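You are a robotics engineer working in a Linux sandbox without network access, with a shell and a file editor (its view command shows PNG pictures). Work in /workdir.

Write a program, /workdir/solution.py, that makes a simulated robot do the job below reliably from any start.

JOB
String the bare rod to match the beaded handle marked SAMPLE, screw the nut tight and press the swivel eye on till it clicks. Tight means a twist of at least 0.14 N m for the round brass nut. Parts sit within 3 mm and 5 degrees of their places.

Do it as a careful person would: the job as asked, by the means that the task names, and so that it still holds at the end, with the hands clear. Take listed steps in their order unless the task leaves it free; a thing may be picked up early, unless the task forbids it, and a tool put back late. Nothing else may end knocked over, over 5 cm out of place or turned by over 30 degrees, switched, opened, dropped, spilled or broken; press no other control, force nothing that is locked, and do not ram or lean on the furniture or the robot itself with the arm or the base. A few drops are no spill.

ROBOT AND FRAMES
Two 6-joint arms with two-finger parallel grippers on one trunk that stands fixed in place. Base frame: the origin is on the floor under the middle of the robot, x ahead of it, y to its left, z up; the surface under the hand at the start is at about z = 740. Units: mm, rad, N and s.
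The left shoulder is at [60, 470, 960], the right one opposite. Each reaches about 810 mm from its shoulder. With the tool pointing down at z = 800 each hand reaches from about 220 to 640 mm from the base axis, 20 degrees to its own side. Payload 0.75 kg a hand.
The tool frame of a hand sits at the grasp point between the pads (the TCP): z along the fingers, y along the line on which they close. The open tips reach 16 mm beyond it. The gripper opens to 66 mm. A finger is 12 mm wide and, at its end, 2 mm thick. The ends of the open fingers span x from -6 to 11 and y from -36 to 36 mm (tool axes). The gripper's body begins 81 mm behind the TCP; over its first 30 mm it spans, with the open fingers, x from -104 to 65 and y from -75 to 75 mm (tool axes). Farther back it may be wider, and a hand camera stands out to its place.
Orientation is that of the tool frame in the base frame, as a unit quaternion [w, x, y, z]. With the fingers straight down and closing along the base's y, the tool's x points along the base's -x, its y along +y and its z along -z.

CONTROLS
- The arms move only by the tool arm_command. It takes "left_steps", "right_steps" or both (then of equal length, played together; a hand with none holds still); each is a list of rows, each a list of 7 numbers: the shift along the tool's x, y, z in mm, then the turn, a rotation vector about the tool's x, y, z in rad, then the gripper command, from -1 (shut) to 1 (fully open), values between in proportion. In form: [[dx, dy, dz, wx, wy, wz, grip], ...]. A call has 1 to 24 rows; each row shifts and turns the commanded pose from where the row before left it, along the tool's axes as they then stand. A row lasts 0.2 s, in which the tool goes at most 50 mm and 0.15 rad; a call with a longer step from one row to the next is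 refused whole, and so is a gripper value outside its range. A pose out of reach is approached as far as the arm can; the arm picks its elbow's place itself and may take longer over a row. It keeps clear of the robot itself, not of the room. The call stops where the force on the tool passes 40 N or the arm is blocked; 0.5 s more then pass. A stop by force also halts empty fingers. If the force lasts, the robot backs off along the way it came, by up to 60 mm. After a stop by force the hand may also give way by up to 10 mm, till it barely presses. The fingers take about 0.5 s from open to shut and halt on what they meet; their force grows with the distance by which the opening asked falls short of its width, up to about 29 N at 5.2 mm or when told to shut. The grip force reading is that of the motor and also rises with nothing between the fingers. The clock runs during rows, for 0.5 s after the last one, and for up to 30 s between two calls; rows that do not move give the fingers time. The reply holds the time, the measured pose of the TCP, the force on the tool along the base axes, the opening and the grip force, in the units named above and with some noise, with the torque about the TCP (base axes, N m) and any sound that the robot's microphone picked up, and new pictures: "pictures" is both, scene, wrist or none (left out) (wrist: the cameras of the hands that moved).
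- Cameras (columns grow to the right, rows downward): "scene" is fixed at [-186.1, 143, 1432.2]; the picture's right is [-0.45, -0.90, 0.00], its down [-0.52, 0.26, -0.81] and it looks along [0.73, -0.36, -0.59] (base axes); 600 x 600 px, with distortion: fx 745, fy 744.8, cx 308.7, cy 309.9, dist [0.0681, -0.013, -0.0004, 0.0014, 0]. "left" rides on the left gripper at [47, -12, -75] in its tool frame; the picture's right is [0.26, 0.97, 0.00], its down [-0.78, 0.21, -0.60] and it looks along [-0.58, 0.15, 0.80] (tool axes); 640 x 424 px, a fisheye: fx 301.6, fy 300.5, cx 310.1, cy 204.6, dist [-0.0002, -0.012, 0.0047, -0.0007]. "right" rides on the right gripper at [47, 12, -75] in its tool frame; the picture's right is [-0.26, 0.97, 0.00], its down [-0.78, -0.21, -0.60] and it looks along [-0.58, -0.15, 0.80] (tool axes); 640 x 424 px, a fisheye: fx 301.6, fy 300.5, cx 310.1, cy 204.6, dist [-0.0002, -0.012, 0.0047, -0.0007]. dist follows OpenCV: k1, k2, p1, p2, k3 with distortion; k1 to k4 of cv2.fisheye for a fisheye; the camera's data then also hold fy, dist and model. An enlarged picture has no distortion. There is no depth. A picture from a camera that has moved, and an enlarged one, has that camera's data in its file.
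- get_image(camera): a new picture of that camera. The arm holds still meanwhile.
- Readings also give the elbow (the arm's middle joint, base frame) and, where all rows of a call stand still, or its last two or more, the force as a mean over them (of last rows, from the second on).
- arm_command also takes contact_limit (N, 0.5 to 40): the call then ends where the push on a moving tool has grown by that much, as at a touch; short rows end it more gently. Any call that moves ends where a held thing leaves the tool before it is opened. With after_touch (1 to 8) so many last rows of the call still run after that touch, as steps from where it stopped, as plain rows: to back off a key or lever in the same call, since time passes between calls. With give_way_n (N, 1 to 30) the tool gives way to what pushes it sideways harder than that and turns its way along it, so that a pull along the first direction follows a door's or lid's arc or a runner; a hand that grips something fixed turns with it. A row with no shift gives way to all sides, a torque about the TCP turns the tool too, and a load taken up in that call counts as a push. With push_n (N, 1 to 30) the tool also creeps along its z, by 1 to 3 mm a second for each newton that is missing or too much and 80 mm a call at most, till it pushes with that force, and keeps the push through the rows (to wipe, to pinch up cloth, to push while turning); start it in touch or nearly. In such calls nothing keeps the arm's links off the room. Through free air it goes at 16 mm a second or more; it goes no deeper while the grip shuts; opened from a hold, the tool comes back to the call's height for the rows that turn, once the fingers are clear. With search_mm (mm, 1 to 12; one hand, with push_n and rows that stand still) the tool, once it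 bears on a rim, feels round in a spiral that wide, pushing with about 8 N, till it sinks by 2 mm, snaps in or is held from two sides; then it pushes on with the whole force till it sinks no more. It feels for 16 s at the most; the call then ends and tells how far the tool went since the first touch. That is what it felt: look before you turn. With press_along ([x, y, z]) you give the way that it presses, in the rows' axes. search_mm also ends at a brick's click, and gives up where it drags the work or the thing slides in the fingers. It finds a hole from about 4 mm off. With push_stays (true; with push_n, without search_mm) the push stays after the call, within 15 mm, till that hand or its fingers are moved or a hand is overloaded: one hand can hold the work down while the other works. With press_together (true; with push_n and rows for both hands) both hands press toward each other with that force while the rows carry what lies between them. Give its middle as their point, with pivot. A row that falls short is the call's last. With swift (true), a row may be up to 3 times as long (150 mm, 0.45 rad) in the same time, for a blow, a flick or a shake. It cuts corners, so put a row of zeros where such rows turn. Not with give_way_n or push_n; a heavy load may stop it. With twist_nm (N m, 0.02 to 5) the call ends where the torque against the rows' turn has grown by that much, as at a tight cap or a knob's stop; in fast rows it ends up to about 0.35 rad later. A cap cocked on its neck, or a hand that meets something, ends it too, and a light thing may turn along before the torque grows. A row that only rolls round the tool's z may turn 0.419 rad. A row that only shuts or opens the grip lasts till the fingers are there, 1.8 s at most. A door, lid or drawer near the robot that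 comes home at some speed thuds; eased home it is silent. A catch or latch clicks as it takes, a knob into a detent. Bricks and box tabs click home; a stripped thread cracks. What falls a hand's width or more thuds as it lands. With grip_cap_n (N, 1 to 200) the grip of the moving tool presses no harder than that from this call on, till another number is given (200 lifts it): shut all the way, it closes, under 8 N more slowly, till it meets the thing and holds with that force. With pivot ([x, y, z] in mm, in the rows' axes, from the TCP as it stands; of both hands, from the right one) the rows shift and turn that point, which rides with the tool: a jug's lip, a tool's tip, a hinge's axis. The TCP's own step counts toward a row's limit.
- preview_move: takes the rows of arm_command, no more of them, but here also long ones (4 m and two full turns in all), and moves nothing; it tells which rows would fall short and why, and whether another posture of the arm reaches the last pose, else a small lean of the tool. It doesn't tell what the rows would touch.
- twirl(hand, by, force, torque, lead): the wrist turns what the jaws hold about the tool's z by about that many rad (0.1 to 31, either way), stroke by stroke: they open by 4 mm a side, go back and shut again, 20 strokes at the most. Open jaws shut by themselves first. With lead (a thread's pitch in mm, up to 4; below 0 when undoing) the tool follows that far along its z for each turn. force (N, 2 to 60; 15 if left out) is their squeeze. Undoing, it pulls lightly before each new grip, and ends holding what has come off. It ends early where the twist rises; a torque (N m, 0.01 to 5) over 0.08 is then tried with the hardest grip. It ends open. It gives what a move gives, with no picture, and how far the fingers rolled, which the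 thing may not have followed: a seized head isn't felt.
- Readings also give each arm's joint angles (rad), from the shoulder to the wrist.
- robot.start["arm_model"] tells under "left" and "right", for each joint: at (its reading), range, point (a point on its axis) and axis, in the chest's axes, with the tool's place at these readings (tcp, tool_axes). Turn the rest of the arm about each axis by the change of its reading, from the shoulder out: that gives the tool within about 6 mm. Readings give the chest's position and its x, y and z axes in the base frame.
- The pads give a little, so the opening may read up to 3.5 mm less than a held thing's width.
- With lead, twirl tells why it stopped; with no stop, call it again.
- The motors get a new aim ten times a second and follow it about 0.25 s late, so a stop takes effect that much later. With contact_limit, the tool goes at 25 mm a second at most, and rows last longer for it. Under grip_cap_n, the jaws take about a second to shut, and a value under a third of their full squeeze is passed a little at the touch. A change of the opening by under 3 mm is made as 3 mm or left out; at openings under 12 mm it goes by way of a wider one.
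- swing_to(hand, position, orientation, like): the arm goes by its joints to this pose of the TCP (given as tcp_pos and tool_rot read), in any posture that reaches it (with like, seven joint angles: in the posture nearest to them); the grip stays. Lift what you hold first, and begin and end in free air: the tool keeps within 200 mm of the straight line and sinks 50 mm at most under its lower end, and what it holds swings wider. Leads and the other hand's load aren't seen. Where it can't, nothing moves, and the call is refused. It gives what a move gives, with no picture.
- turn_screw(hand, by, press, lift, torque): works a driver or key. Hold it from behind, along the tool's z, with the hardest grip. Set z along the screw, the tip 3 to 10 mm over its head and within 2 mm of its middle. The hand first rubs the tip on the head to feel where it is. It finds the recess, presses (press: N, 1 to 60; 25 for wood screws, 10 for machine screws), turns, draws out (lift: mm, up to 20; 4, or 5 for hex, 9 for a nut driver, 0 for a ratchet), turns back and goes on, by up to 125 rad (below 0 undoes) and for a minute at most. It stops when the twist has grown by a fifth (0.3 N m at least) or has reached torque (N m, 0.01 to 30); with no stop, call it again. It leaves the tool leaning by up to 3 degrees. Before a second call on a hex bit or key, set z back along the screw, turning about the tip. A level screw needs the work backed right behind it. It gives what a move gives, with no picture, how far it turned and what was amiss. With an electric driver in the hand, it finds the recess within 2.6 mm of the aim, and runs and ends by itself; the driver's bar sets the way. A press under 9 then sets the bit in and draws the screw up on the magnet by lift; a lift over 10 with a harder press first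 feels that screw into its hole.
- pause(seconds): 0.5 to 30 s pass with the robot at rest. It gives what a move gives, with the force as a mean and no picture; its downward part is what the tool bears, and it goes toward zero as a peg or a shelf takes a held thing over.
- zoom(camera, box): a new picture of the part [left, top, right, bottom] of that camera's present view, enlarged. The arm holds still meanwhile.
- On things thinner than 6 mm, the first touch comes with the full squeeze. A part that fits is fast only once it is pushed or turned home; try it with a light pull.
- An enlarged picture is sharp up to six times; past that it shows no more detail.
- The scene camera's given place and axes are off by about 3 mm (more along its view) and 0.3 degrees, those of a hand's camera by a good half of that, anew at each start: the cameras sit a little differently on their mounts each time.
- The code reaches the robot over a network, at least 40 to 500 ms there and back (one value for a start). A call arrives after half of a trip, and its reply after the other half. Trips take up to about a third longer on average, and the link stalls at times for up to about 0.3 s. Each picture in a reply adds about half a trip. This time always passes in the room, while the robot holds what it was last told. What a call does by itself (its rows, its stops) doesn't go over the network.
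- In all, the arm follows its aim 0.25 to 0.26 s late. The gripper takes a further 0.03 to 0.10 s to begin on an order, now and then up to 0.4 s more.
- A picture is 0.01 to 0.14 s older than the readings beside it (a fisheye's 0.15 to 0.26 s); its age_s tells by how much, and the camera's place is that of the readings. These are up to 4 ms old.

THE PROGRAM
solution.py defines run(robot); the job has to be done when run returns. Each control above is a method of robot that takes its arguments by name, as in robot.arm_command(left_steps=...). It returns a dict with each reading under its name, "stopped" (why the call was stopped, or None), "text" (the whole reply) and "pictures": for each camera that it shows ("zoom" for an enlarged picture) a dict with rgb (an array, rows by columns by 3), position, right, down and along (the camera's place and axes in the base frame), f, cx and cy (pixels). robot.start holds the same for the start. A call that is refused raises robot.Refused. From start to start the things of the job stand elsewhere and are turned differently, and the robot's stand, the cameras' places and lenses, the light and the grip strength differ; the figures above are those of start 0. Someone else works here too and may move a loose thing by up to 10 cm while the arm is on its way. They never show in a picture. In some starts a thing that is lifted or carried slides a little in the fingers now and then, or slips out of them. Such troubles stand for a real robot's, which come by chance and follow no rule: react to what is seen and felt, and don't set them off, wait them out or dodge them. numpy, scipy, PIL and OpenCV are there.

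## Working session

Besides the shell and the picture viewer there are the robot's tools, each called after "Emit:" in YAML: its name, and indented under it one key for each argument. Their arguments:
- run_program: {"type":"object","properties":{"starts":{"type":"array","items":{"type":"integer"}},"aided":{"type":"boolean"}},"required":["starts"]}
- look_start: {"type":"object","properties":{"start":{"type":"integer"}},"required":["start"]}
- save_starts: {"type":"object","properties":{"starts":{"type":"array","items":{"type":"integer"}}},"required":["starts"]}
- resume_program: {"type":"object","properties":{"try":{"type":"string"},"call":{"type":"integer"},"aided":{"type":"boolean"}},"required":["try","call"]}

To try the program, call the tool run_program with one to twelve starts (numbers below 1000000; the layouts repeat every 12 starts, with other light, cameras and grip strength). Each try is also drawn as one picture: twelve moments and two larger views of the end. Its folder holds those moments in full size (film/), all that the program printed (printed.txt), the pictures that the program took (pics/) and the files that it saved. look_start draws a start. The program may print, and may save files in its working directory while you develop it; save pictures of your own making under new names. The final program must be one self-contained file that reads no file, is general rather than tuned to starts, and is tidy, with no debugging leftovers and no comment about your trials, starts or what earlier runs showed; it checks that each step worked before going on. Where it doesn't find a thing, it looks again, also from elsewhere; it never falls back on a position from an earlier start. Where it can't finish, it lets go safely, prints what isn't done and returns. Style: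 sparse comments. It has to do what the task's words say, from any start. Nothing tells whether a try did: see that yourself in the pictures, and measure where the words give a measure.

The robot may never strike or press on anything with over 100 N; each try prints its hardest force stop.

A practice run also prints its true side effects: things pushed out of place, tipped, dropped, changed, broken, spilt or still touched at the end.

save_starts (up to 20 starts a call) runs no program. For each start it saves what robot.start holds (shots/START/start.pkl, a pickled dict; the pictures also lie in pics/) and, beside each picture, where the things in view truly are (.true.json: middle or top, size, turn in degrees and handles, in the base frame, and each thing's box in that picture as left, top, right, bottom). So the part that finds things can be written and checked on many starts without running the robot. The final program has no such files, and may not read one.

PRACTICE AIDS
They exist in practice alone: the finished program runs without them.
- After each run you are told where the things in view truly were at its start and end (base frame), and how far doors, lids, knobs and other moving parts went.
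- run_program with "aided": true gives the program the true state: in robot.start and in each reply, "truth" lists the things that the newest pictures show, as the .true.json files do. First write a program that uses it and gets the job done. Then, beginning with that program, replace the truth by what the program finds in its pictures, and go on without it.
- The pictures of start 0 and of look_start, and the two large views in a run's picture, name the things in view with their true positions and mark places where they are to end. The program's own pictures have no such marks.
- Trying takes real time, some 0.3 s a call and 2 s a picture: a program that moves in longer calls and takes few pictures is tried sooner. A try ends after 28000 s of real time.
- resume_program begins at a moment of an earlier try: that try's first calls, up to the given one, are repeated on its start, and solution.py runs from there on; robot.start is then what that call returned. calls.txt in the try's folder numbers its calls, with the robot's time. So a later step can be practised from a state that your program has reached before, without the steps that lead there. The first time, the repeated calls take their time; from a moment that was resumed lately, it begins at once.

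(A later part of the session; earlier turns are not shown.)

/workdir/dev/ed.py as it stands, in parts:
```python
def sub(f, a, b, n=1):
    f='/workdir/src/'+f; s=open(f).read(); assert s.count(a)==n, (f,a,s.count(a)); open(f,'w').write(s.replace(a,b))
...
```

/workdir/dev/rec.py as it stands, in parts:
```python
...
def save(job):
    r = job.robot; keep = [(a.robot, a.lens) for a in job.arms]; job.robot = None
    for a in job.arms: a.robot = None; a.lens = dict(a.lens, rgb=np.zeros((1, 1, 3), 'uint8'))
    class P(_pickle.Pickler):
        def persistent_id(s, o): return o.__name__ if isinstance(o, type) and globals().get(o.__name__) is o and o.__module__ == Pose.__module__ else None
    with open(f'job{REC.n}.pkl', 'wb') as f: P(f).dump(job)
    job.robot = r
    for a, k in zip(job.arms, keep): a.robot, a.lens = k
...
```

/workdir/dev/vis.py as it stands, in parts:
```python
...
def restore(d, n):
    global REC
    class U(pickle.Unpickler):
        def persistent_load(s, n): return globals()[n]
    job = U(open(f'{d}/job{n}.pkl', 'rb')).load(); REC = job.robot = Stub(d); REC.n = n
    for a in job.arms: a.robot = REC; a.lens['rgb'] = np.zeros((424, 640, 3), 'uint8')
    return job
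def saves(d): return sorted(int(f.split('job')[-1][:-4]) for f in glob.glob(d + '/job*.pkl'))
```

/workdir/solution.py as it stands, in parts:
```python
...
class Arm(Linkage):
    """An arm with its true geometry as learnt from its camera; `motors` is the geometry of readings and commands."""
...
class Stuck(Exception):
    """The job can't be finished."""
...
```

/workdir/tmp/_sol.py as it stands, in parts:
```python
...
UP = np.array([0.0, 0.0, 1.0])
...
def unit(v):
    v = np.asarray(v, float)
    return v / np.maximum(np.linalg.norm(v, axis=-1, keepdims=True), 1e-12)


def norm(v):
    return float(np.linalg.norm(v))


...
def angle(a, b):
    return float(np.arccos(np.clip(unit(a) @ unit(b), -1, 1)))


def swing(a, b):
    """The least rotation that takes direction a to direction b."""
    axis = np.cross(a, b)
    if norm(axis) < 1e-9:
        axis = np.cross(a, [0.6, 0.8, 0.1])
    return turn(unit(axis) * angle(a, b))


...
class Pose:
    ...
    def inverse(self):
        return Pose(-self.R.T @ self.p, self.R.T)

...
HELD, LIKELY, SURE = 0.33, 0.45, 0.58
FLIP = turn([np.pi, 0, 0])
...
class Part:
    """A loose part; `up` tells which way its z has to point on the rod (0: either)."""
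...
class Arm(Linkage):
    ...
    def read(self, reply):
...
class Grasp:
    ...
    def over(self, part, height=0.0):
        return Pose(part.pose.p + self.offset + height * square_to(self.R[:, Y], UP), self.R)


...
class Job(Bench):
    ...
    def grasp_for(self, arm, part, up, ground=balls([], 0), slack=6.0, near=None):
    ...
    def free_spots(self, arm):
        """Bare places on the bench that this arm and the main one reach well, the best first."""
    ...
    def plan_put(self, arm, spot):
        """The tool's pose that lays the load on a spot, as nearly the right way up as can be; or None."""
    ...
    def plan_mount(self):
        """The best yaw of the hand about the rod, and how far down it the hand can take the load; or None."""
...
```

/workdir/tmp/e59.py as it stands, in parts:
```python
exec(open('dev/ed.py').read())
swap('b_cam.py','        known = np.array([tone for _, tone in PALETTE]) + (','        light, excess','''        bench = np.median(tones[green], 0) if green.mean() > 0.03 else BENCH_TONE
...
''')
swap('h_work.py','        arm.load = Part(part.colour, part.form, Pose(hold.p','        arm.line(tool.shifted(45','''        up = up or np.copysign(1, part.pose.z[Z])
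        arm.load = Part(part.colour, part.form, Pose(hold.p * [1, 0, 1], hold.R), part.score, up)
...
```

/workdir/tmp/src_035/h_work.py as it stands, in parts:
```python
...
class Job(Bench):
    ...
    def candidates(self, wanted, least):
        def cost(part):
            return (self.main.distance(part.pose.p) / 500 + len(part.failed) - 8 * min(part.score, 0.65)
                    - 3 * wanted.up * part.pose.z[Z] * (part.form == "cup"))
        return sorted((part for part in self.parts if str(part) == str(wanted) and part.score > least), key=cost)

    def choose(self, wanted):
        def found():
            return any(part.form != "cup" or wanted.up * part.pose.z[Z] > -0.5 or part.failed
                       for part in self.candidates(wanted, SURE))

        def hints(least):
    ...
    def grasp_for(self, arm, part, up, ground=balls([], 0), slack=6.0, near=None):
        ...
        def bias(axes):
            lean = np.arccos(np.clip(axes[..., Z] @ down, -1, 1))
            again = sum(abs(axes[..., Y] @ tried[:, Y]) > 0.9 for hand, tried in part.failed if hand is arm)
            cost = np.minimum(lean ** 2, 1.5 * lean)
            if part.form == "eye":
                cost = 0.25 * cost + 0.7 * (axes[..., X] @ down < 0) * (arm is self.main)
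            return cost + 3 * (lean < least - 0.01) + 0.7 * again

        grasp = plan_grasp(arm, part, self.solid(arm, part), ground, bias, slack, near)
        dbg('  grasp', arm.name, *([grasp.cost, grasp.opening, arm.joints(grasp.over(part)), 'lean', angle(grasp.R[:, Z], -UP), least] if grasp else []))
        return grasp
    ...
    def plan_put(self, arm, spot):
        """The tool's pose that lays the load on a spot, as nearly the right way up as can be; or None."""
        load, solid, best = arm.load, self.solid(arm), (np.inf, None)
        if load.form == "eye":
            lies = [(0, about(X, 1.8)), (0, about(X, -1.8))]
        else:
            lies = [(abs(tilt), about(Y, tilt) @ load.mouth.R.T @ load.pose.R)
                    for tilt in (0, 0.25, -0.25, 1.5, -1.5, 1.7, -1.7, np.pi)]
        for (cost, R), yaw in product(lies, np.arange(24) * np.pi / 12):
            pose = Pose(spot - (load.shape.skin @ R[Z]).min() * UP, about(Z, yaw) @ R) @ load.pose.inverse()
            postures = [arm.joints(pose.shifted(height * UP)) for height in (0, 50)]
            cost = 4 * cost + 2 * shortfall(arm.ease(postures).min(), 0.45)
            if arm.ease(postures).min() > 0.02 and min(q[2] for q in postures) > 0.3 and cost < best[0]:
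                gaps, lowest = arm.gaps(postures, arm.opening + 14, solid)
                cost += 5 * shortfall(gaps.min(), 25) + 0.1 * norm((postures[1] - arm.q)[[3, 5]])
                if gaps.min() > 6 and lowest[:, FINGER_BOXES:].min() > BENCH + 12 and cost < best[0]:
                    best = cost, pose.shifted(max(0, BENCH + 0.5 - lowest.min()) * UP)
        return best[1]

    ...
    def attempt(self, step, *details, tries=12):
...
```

View /workdir/tmp/a.png

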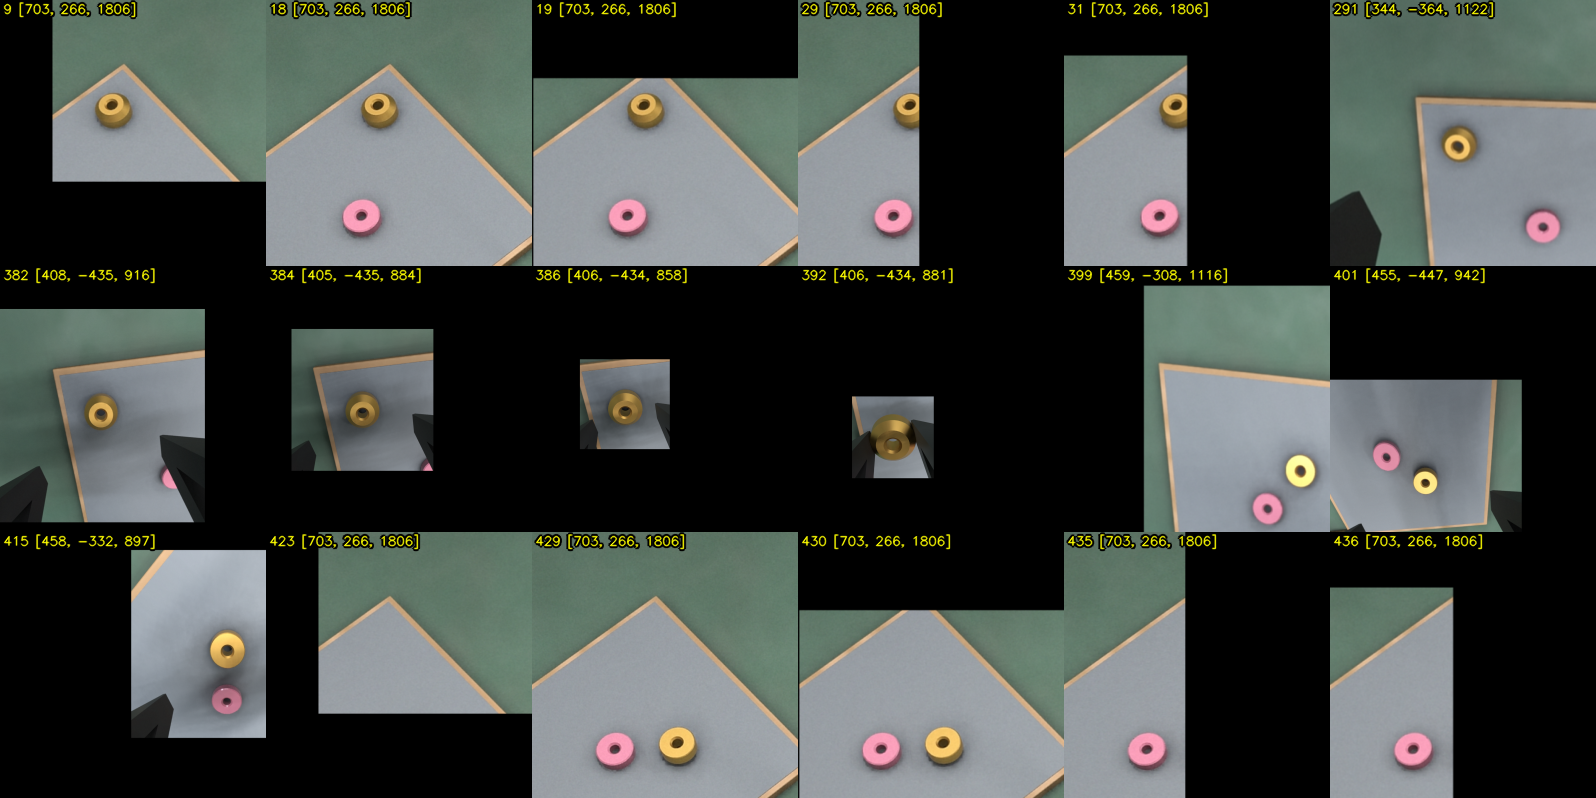

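```bash
cd /workdir; cat > tmp/t68.py <<'E'
exec(open('dev/vis.py').read())
import time
d=sys.argv[1]
L=open(d+'/trace.txt').read().splitlines()
n=int([l for l in L if l.startswith('== fetch brass cup')][-1].split('call')[1].split()[0]); n=max(s for s in saves(d) if s<=n)
for up in (-1,1):
  for place in [(455,-362,754),(304,-54,746),(330,-420,746),(560,-520,746),(400,60,746)]:
    job=restore(d,n)
    job.parts=[p for p in job.parts if not(p.form=='cup' and p.score>.5) and norm(p.pose.p-place)>30]
    part=Part('brass','cup',Pose(place,FLIP if up>0 else None),0.9); out=[]; t=time.time()
    for step in range(5):
        job.parts.append(part); arm=job.main
        g=job.grasp_for(arm,part,up)
        if not g or g.cost>3:
            o=job.grasp_for(job.helper,part,up)
            if o and (not g or o.cost+3<g.cost): arm,g=job.helper,o
        if not g: out.append('no grasp'); break
        job.parts.remove(part)
        hold=g.over(part).inverse()@part.pose; arm.load=Part('brass','cup',hold,0.9,up); arm.opening=22
        out.append(f"{arm.name[0]} grasp c{g.cost:.1f} tilt{angle(g.R[:,Z],-UP)*np.sign(g.R[Z,X]):.2f} lean{angle(g.R[:,Z],-up*part.pose.z):.2f}")
        if arm is job.main and job.plan_mount(): out.append('MOUNT'); break
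        pose=next(filter(None,(job.plan_put(arm,s) for s in islice(job.free_spots(arm),6))),None)
        if not pose: out.append('no put'); break
        P=pose@hold; a=angle(up*P.z,UP); out.append(f"put {P.p[:2].round()} {a:.2f} tilt{angle(pose.z,-UP)*np.sign(pose.R[Z,X]):.2f}")
        z=unit(P.z*[1,1,0]) if 1.2<a<1.9 else UP*np.sign(P.z[Z])
        part=Part('brass','cup',Pose([*P.p[:2],752 if 1.2<a<1.9 else 746],swing(P.z,z)@P.R),0.9); arm.load=None; arm.opening=66
    print(up,place,' | '.join(out),round(time.time()-t),flush=True)
E
OMP_NUM_THREADS=1 timeout 500 python3 tmp/t68.py runs/033_start62
```

```text
-1 (455, -362, 754) r grasp c4.5 tilt0.77 lean2.37 | put [ 304. -136.] 1.50 tilt-0.87 | r grasp c1.8 tilt-0.57 lean1.01 | MOUNT 0
-1 (304, -54, 746) r grasp c4.5 tilt-0.35 lean2.79 | put [ 304. -136.] 3.14 tilt-0.35 | r grasp c4.5 tilt0.14 lean3.00 | put [ 304. -136.] 3.14 tilt0.14 | r grasp c4.5 tilt0.14 lean3.00 | put [ 304. -136.] 3.14 tilt0.14 | r grasp c4.5 tilt0.14 lean3.00 | put [ 304. -136.] 3.14 tilt0.14 | r grasp c4.5 tilt0.14 lean3.00 | put [ 304. -136.] 3.14 tilt0.14 2
-1 (330, -420, 746) r grasp c4.5 tilt0.70 lean2.44 | put [ 304. -136.] 1.70 tilt-0.74 | r grasp c1.6 tilt0.70 lean0.87 | MOUNT 0
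-1 (560, -520, 746) r grasp c4.5 tilt-0.21 lean2.93 | put [ 304. -136.] 3.14 tilt-0.21 | r grasp c4.5 tilt0.14 lean3.00 | put [ 304. -136.] 3.14 tilt0.14 | r grasp c4.5 tilt0.14 lean3.00 | put [ 304. -136.] 3.14 tilt0.14 | r grasp c4.5 tilt0.14 lean3.00 | put [ 304. -136.] 3.14 tilt0.14 | r grasp c4.5 tilt0.14 lean3.00 | put [ 304. -136.] 3.14 tilt0.14 2
-1 (400, 60, 746) r grasp c4.6 tilt-0.49 lean2.65 | put [ 304. -136.] 3.14 tilt-0.49 | r grasp c4.5 tilt0.14 lean3.00 | put [ 304. -136.] 3.14 tilt0.14 | r grasp c4.5 tilt0.14 lean3.00 | put [ 304. -136.] 3.14 tilt0.14 | r grasp c4.5 tilt0.14 lean3.00 | put [ 304. -136.] 3.14 tilt0.14 | r grasp c4.5 tilt0.14 lean3.00 | put [ 304. -136.] 3.14 tilt0.14 2
1 (455, -362, 754) r grasp c4.5 tilt0.77 lean2.37 | put [ 304. -136.] 1.50 tilt-0.87 | r grasp c1.8 tilt-0.57 lean1.01 | MOUNT 0
1 (304, -54, 746) r grasp c4.5 tilt-0.35 lean2.79 | put [ 304. -136.] 3.14 tilt-0.35 | r grasp c4.5 tilt0.14 lean3.00 | put [ 304. -136.] 3.14 tilt0.14 | r grasp c4.5 tilt0.14 lean3.00 | put [ 304. -136.] 3.14 tilt0.14 | r grasp c4.5 tilt0.14 lean3.00 | put [ 304. -136.] 3.14 tilt0.14 | r grasp c4.5 tilt0.14 lean3.00 | put [ 304. -136.] 3.14 tilt0.14 2
1 (330, -420, 746) r grasp c4.5 tilt0.70 lean2.44 | put [ 304. -136.] 1.70 tilt-0.74 | r grasp c1.6 tilt0.70 lean0.87 | MOUNT 0
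1 (560, -520, 746) r grasp c4.5 tilt-0.21 lean2.93 | put [ 304. -136.] 3.14 tilt-0.21 | r grasp c4.5 tilt0.14 lean3.00 | put [ 304. -136.] 3.14 tilt0.14 | r grasp c4.5 tilt0.14 lean3.00 | put [ 304. -136.] 3.14 tilt0.14 | r grasp c4.5 tilt0.14 lean3.00 | put [ 304. -136.] 3.14 tilt0.14 | r grasp c4.5 tilt0.14 lean3.00 | put [ 304. -136.] 3.14 tilt0.14 2
1 (400, 60, 746) r grasp c4.6 tilt-0.49 lean2.65 | put [ 304. -136.] 3.14 tilt-0.49 | r grasp c4.5 tilt0.14 lean3.00 | put [ 304. -136.] 3.14 tilt0.14 | r grasp c4.5 tilt0.14 lean3.00 | put [ 304. -136.] 3.14 tilt0.14 | r grasp c4.5 tilt0.14 lean3.00 | put [ 304. -136.] 3.14 tilt0.14 | r grasp c4.5 tilt0.14 lean3.00 | put [ 304. -136.] 3.14 tilt0.14 2
```

```bash
cd /workdir && python3 - <<'E'
exec(open('dev/ed.py').read())
sub('h_work.py','''            return any(part.form != "cup" or wanted.up * part.pose.z[Z] > -0.5 or part.failed
                       for part in self.candidates(wanted, SURE))
''','''            sure = self.candidates(wanted, SURE)
            if wanted.form == "cup" and wanted.up > 0 and len(sure) == 1:
                return sure[0].pose.z[Z] > -0.5 or sure[0].failed
            return sure
''')
sub('h_work.py','''            cost = np.minimum(lean ** 2, 1.5 * lean)
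            if part.form == "eye":
                cost = 0.25 * cost + 0.7 * (axes[..., X] @ down < 0) * (arm is self.main)
''','''            cost = np.minimum(lean ** 2, 1.5 * lean)
            if part.form == "eye":
                cost = 0.25 * cost + 0.7 * (axes[..., X] @ down < 0) * (arm is self.main)
            else:
                # A cup that lies upside down is taken aslant, so that it can be laid on its side.
                cost += 10 * np.clip(lean - 2.37, 0, 0.4)
''')
E
(OMP_NUM_THREADS=1 timeout 500 python3 tmp/t68.py runs/033_start62; OMP_NUM_THREADS=1 timeout 500 python3 tmp/t68.py runs/033_start64 | head -5;  OMP_NUM_THREADS=1 timeout 500 python3 tmp/t68.py runs/033_start60 | head -5;  OMP_NUM_THREADS=1 timeout 500 python3 tmp/t68.py runs/033_start66 | head -5) | cut -c1-330; cat dev/e9.py | head -40; cat st.py
```

```text
-1 (455, -362, 754) r grasp c4.5 tilt0.77 lean2.37 | put [ 304. -136.] 1.50 tilt-0.87 | r grasp c1.8 tilt-0.57 lean1.01 | MOUNT 0
-1 (304, -54, 746) r grasp c4.8 tilt-0.77 lean2.37 | put [ 304. -136.] 1.70 tilt0.67 | r grasp c1.8 tilt-0.57 lean1.01 | MOUNT 1
-1 (330, -420, 746) r grasp c5.2 tilt0.70 lean2.44 | put [ 304. -136.] 1.70 tilt-0.74 | r grasp c1.6 tilt0.70 lean0.87 | MOUNT 1
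-1 (560, -520, 746) r grasp c4.8 tilt-0.77 lean2.37 | put [ 304. -136.] 1.70 tilt0.67 | r grasp c1.8 tilt-0.57 lean1.01 | MOUNT 1
-1 (400, 60, 746) r grasp c5.0 tilt-0.77 lean2.37 | put [ 304. -136.] 1.70 tilt0.67 | r grasp c1.8 tilt-0.57 lean1.01 | MOUNT 1
1 (455, -362, 754) r grasp c4.5 tilt0.77 lean2.37 | put [ 304. -136.] 1.50 tilt-0.87 | r grasp c1.8 tilt-0.57 lean1.01 | MOUNT 0
1 (304, -54, 746) r grasp c4.8 tilt-0.77 lean2.37 | put [ 304. -136.] 1.70 tilt0.67 | r grasp c1.8 tilt-0.57 lean1.01 | MOUNT 1
1 (330, -420, 746) r grasp c5.2 tilt0.70 lean2.44 | put [ 304. -136.] 1.70 tilt-0.74 | r grasp c1.6 tilt0.70 lean0.87 | MOUNT 1
1 (560, -520, 746) r grasp c4.8 tilt-0.77 lean2.37 | put [ 304. -136.] 1.70 tilt0.67 | r grasp c1.8 tilt-0.57 lean1.01 | MOUNT 1
1 (400, 60, 746) r grasp c5.0 tilt-0.77 lean2.37 | put [ 304. -136.] 1.70 tilt0.67 | r grasp c1.8 tilt-0.57 lean1.01 | MOUNT 1
-1 (455, -362, 754) r grasp c4.5 tilt0.77 lean2.37 | put [ 344. -184.] 1.50 tilt-0.87 | r grasp c1.6 tilt0.51 lean1.08 | MOUNT 0
-1 (304, -54, 746) r grasp c5.7 tilt-0.77 lean2.37 | put [ 344. -184.] 1.70 tilt0.67 | r grasp c1.6 tilt0.51 lean1.08 | MOUNT 1
-1 (330, -420, 746) r grasp c5.2 tilt0.70 lean2.44 | put [ 344. -184.] 1.70 tilt-0.74 | r grasp c1.6 tilt0.51 lean1.08 | MOUNT 1
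-1 (560, -520, 746) r grasp c4.8 tilt-0.77 lean2.37 | put [ 344. -184.] 1.70 tilt0.67 | r grasp c1.6 tilt0.51 lean1.08 | MOUNT 1
-1 (400, 60, 746) r grasp c5.0 tilt-0.77 lean2.37 | put [ 344. -184.] 1.70 tilt0.67 | r grasp c1.6 tilt0.51 lean1.08 | MOUNT 0
-1 (455, -362, 754) r grasp c4.5 tilt0.77 lean2.37 | put [ 304. -120.] 1.50 tilt-0.87 | r grasp c1.7 tilt0.44 lean1.15 | MOUNT 0
-1 (304, -54, 746) r grasp c4.8 tilt-0.77 lean2.37 | put [ 304. -120.] 1.70 tilt0.67 | r grasp c1.8 tilt-0.57 lean1.01 | MOUNT 0
-1 (330, -420, 746) r grasp c5.2 tilt0.70 lean2.44 | put [ 304. -120.] 1.70 tilt-0.74 | r grasp c1.8 tilt-0.57 lean1.01 | MOUNT 1
-1 (560, -520, 746) r grasp c4.8 tilt-0.77 lean2.37 | put [ 304. -120.] 1.70 tilt0.67 | r grasp c1.8 tilt-0.57 lean1.01 | MOUNT 1
-1 (400, 60, 746) r grasp c5.0 tilt-0.77 lean2.37 | put [ 304. -120.] 1.70 tilt0.67 | r grasp c1.8 tilt-0.57 lean1.01 | MOUNT 0
-1 (455, -362, 754) r grasp c4.5 tilt0.77 lean2.37 | put [ 480. -448.] 1.50 tilt-0.87 | r grasp c1.5 tilt0.63 lean0.94 | MOUNT 0
-1 (304, -54, 746) r grasp c5.0 tilt-0.77 lean2.37 | put [ 480. -448.] 1.70 tilt0.67 | r grasp c1.6 tilt0.56 lean1.01 | MOUNT 1
-1 (330, -420, 746) r grasp c5.2 tilt0.70 lean2.44 | put [ 480. -448.] 1.70 tilt-0.74 | r grasp c1.6 tilt0.56 lean1.01 | MOUNT 1
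-1 (560, -520, 746) r grasp c4.8 tilt-0.77 lean2.37 | put [ 480. -448.] 1.70 tilt0.67 | r grasp c1.6 tilt0.56 lean1.01 | MOUNT 1
-1 (400, 60, 746) r grasp c5.2 tilt-0.77 lean2.37 | put [ 480. -448.] 1.70 tilt0.67 | r grasp c1.6 tilt0.56 lean1.01 | MOUNT 0
def run(robot):
    job = restore('/workdir/runs/026_start5/job466.pkl', robot)
    eye = Part('brass', 'eye', Pose([*job.tip[:2], job.tip[Z] - 0.45]))
    arm = job.main; arm.jaws = 40.0
    for height in (48, 28):
        roll = (arm.azimuth(eye.pose.p) - np.arctan2(*eye.pose.R[1::-1, X]) + np.pi / 2) % np.pi - np.pi / 2
        pose = arm.upright(eye.pose.p + height * UP, roll)
        job.go(arm, pose) if height > 40 else arm.line(pose, 6)
        job.spot(arm.look(eye.skin.mean(0), 35), eye)
    arm.jaws = 22.0
    arm.settle(arm.upright(eye.pose.p + 8.5 * UP, roll), pace=4)
    arm.set_jaws(0.0, 6)
    arm.line(arm.tool.shifted(-2 * UP), 2, learn=0)
    dbg('loose:', job.comes_off(), job.comes_off())
    arm.set_jaws(30.0); job.lift_clear(arm)
    job.press(eye)
"""usage: st.py RUN: short report per try"""
import sys,glob,re
for d in sorted(glob.glob(f'/workdir/runs/{int(sys.argv[1]):03d}_start*'),key=lambda d:int(d.split('start')[-1])):
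    t=open(d+'/trace.txt').read(); s=int(d.split('start')[-1])
    print('==',s,f'(L{s%12})',t.strip().split('\n')[-1],'| strokes',t.count('  stroke'),'puts',t.count('  put '),'pull',re.findall(r'  pull \d+ (.*)',t),'heard',sorted(set(re.findall(r'heard: ([a-z ]+)',t))),open(d+'/printed.txt').read().strip()[:200])
    for l in t.split('\n'):
        if l.startswith(('SETBACK','Traceback')) or 'REFUSED' in l: print('   ',l[:150])Traceback (most recent call last):
  File "/workdir/tmp/t68.py", line 27, in <module>
    print(up,place,' | '.join(out),round(time.time()-t),flush=True)
    ~~~~~^^^^^^^^^^^^^^^^^^^^^^^^^^^^^^^^^^^^^^^^^^^^^^^^^^^^^^^^^^
BrokenPipeError: [Errno 32] Broken pipe
Exception ignored on flushing sys.stdout:
BrokenPipeError: [Errno 32] Broken pipe
Traceback (most recent call last):
  File "/workdir/tmp/t68.py", line 27, in <module>
    print(up,place,' | '.join(out),round(time.time()-t),flush=True)
    ~~~~~^^^^^^^^^^^^^^^^^^^^^^^^^^^^^^^^^^^^^^^^^^^^^^^^^^^^^^^^^^
BrokenPipeError: [Errno 32] Broken pipe
Exception ignored on flushing sys.stdout:
BrokenPipeError: [Errno 32] Broken pipe
Traceback (most recent call last):
  File "/workdir/tmp/t68.py", line 27, in <module>
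    print(up,place,' | '.join(out),round(time.time()-t),flush=True)
    ~~~~~^^^^^^^^^^^^^^^^^^^^^^^^^^^^^^^^^^^^^^^^^^^^^^^^^^^^^^^^^^
BrokenPipeError: [Errno 32] Broken pipe
Exception ignored on flushing sys.stdout:
BrokenPipeError: [Errno 32] Broken pipe
```

```bash
cd /workdir && python3 - <<'E'
exec(open('dev/ed.py').read())
sub('h_work.py','(0, 0.25, -0.25, 1.5, -1.5, 1.7, -1.7, np.pi)','(0, 0.25, -0.25, 1.5, -1.5, 1.6, -1.6, 1.7, -1.7, np.pi)')
E
cat > dev/e10.py <<'E'
def run(robot):
    job = Job(robot)
    job.attempt(job.raise_hands, tries=2)
    job.attempt(job.survey, tries=3)
    wide = job.choose(Part('brass', 'cup', up=1))
    narrow = job.choose(Part('brass', 'cup', up=-1))
    avoid = [narrow.pose.p.copy()]
    plain, send = Job.candidates, Arm.send
    Job.candidates = lambda s, w, l: [p for p in plain(s, w, l) if norm(p.pose.p - avoid[0]) > 25]
    def limited(s, *a, **k):
        if REC.n > 450: raise Stuck('call limit')
        return send(s, *a, **k)
    Arm.send = limited
    try:
        save(job)
        job.attempt(job.string, Part('brass', 'cup', up=-1), tries=5)
        save(job)
        avoid[0] = np.zeros(3); narrow.failed.append((None, None))
        job.attempt(job.string, Part('brass', 'cup', up=1), tries=5)
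        job.attempt(job.leave, tries=2)
    except Stuck as reason:
        print('stuck', reason)
E
./mk.sh dev/e10.py
```

```text
(no output)
```

Emit:
run_program:
  starts: [86,64,60,69]
  aided: true

```text
start 86: the program ran to its end; ended at 262 s after 127 calls; force stops 0; side effects: none; picture: runs/036_start86/film.png
truly, at the start (base frame, mm): brass end cup middle [343.0, 77.0, 746.0], turned 125.0 degrees; brown bead middle [280.0, -179.0, 749.0], turned -138.0 degrees; cream spacer middle [599.0, -13.0, 752.0], turned 162.0 degrees; black bead middle [342.0, -168.0, 749.0], turned -20.0 degrees; teal spacer middle [553.0, -36.0, 750.0], turned 98.0 degrees; long red bead middle [477.0, -74.0, 755.0], turned -153.0 degrees; teal spacer middle [649.0, -118.0, 744.0], turned 97.0 degrees; black bead middle [730.0, -302.0, 749.0], turned 12.0 degrees; cream spacer middle [391.0, -213.0, 744.0], turned 14.0 degrees; brown bead middle [402.0, 155.0, 749.0], turned 11.0 degrees; brass end cup middle [456.0, -440.0, 754.0], turned 89.0 degrees; round brass nut middle [600.0, -165.0, 744.0], turned -104.0 degrees; swivel eye middle [466.0, -219.0, 749.0], turned 165.0 degrees; bare handle rod middle [465.0, -170.0, 860.0], turned -90.0 degrees; yellow bead middle [486.0, 7.0, 757.0], turned 83.0 degrees; letter e type block middle [445.0, 243.0, 764.0], turned -90.0 degrees
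truly, at the end (base frame, mm): brass end cup middle [465.0, -170.0, 801.0], turned 96.0 degrees; brown bead middle [280.0, -179.0, 749.0], turned -138.0 degrees; cream spacer middle [599.0, -13.0, 752.0], turned 162.0 degrees; black bead middle [342.0, -168.0, 749.0], turned -20.0 degrees; teal spacer middle [553.0, -36.0, 750.0], turned 98.0 degrees; long red bead middle [477.0, -74.0, 755.0], turned -153.0 degrees; teal spacer middle [649.0, -118.0, 744.0], turned 97.0 degrees; black bead middle [730.0, -302.0, 749.0], turned 12.0 degrees; cream spacer middle [391.0, -213.0, 744.0], turned 14.0 degrees; brown bead middle [402.0, 155.0, 749.0], turned 11.0 degrees; brass end cup middle [465.0, -170.0, 813.0], turned -65.0 degrees; round brass nut middle [600.0, -165.0, 744.0], turned -104.0 degrees; swivel eye middle [466.0, -219.0, 749.0], turned 165.0 degrees; blue clamp frame middle [415.0, 550.0, 756.0], turned -90.0 degrees; frame rest middle [415.0, 550.0, 747.0], turned -90.0 degrees; type holder middle [553.0, 550.0, 758.0], turned -90.0 degrees

start 64: the program ran to its end; ended at 303 s after 138 calls; force stops 0; side effects: none; picture: runs/036_start64/film.png
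truly, at the start (base frame, mm): brass end cup middle [572.0, 72.0, 754.0], turned 160.0 degrees; brown bead middle [548.0, -139.0, 749.0], turned 154.0 degrees; cream spacer middle [561.0, 233.0, 750.0], turned -105.0 degrees; black bead middle [414.0, -41.0, 752.0], turned -86.0 degrees; teal spacer middle [597.0, -57.0, 744.0], turned 138.0 degrees; long red bead middle [681.0, -280.0, 755.0], turned -70.0 degrees; teal spacer middle [420.0, 269.0, 744.0], turned 158.0 degrees; black bead middle [557.0, -396.0, 749.0], turned -108.0 degrees; cream spacer middle [498.0, 8.0, 744.0], turned 87.0 degrees; brown bead middle [636.0, 131.0, 749.0], turned -96.0 degrees; brass end cup middle [455.0, -325.0, 754.0], turned 90.0 degrees; round brass nut middle [298.0, -131.0, 744.0], turned 38.0 degrees; swivel eye middle [252.0, 68.0, 746.0], turned 103.0 degrees; bare handle rod middle [465.0, -70.0, 860.0], turned -90.0 degrees; yellow bead middle [441.0, 77.0, 757.0], turned 91.0 degrees; letter e type block middle [445.0, 343.0, 764.0], turned -90.0 degrees
truly, at the end (base frame, mm): brass end cup middle [465.0, -70.0, 801.0], turned 128.0 degrees; brown bead middle [548.0, -139.0, 749.0], turned 154.0 degrees; cream spacer middle [561.0, 233.0, 750.0], turned -105.0 degrees; black bead middle [414.0, -41.0, 752.0], turned -86.0 degrees; teal spacer middle [597.0, -57.0, 744.0], turned 138.0 degrees; long red bead middle [681.0, -280.0, 755.0], turned -70.0 degrees; teal spacer middle [420.0, 269.0, 744.0], turned 158.0 degrees; black bead middle [557.0, -396.0, 749.0], turned -108.0 degrees; cream spacer middle [498.0, 8.0, 744.0], turned 87.0 degrees; brown bead middle [636.0, 131.0, 749.0], turned -96.0 degrees; brass end cup middle [464.0, -70.0, 813.0],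 turned -83.0 degrees; round brass nut middle [298.0, -131.0, 744.0], turned 38.0 degrees; swivel eye middle [252.0, 68.0, 746.0], turned 103.0 degrees; blue clamp frame middle [415.0, 650.0, 756.0], turned -90.0 degrees; frame rest middle [415.0, 650.0, 747.0], turned -90.0 degrees; letter a type block middle [445.0, 447.0, 764.0], turned -90.0 degrees

start 60: the program ran to its end; ended at 440 s after 175 calls; force stops 0; side effects: none; picture: runs/036_start60/film.png
truly, at the start (base frame, mm): brass end cup middle [644.0, -267.0, 746.0], turned -97.0 degrees; brown bead middle [392.0, -328.0, 749.0], turned 155.0 degrees; cream spacer middle [551.0, -338.0, 744.0], turned 40.0 degrees; black bead middle [630.0, -212.0, 749.0], turned 133.0 degrees; teal spacer middle [294.0, -385.0, 744.0], turned -106.0 degrees; long red bead middle [591.0, -464.0, 763.0], turned -78.0 degrees; teal spacer middle [259.0, -186.0, 744.0], turned -104.0 degrees; black bead middle [537.0, -635.0, 749.0], turned -150.0 degrees; cream spacer middle [516.0, -129.0, 752.0], turned -31.0 degrees; brown bead middle [444.0, -400.0, 757.0], turned -37.0 degrees; brass end cup middle [455.0, -525.0, 754.0], turned 90.0 degrees; round brass nut middle [574.0, -259.0, 744.0], turned -22.0 degrees; swivel eye middle [573.0, 78.0, 746.0], turned 134.0 degrees; letter e type block middle [445.0, 143.0, 764.0], turned -90.0 degrees; yellow bead middle [470.0, -132.0, 757.0], turned 88.0 degrees; bare handle rod middle [465.0, -270.0, 860.0], turned -90.0 degrees
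truly, at the end (base frame, mm): brass end cup middle [466.0, -270.0, 801.0], turned 108.0 degrees; brown bead middle [392.0, -328.0, 749.0], turned 155.0 degrees; cream spacer middle [551.0, -338.0, 744.0], turned 40.0 degrees; black bead middle [630.0, -212.0, 749.0], turned 133.0 degrees; teal spacer middle [294.0, -385.0, 744.0], turned -106.0 degrees; long red bead middle [591.0, -464.0, 763.0], turned -78.0 degrees; teal spacer middle [259.0, -186.0, 744.0], turned -104.0 degrees; black bead middle [537.0, -635.0, 749.0], turned -150.0 degrees; cream spacer middle [516.0, -129.0, 752.0], turned -31.0 degrees; brown bead middle [444.0, -400.0, 757.0], turned -37.0 degrees; brass end cup middle [466.0, -270.0, 813.0], turned 75.0 degrees; round brass nut middle [574.0, -259.0, 744.0], turned -22.0 degrees; swivel eye middle [573.0, 78.0, 746.0], turned 134.0 degrees; blue clamp frame middle [415.0, 450.0, 756.0], turned -90.0 degrees; frame rest middle [415.0, 450.0, 747.0], turned -90.0 degrees; pink spacer middle [515.0, -465.0, 752.0], turned 90.0 degrees

start 69: the program ran to its end; ended at 412 s after 195 calls; force stops 0; side effects: none; picture: runs/036_start69/film.png
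truly, at the start (base frame, mm): brass end cup middle [596.0, 126.0, 746.0], turned 145.0 degrees; brown bead middle [318.0, -259.0, 749.0], turned -100.0 degrees; cream spacer middle [510.0, -231.0, 749.0], turned -89.0 degrees; black bead middle [364.0, -233.0, 749.0], turned -98.0 degrees; teal spacer middle [574.0, -566.0, 744.0], turned -107.0 degrees; long red bead middle [540.0, -10.0, 763.0], turned -174.0 degrees; teal spacer middle [341.0, 81.0, 744.0], turned -129.0 degrees; black bead middle [616.0, -504.0, 753.0], turned -116.0 degrees; cream spacer middle [342.0, -171.0, 744.0], turned -20.0 degrees; brown bead middle [691.0, -173.0, 749.0], turned -82.0 degrees; brass end cup middle [461.0, -474.0, 754.0], turned 91.0 degrees; round brass nut middle [319.0, -420.0, 744.0], turned 136.0 degrees; swivel eye middle [601.0, -176.0, 746.0], turned -2.0 degrees; letter e type block middle [445.0, 193.0, 764.0], turned -90.0 degrees; letter m type block middle [445.0, 245.0, 764.0], turned -90.0 degrees; yellow bead middle [462.0, -76.0, 757.0], turned 89.0 degrees
truly, at the end (base frame, mm): brass end cup middle [465.0, -220.0, 801.0], turned 164.0 degrees; brown bead middle [318.0, -259.0, 749.0], turned -100.0 degrees; cream spacer middle [510.0, -231.0, 749.0], turned -89.0 degrees; black bead middle [364.0, -233.0, 749.0], turned -98.0 degrees; teal spacer middle [574.0, -566.0, 744.0], turned -107.0 degrees; long red bead middle [540.0, -10.0, 763.0], turned -174.0 degrees; teal spacer middle [341.0, 81.0, 744.0], turned -129.0 degrees; black bead middle [616.0, -504.0, 753.0], turned -116.0 degrees; cream spacer middle [342.0, -171.0, 744.0], turned -20.0 degrees; brown bead middle [691.0, -173.0, 749.0], turned -82.0 degrees; brass end cup middle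 [466.0, -220.0, 813.0], turned -148.0 degrees; round brass nut middle [319.0, -420.0, 744.0], turned 136.0 degrees; swivel eye middle [601.0, -176.0, 746.0], turned -2.0 degrees; blue clamp frame middle [415.0, 500.0, 756.0], turned -90.0 degrees; frame rest middle [415.0, 500.0, 747.0], turned -90.0 degrees; type holder middle [552.0, 500.0, 758.0], turned -90.0 degrees
```

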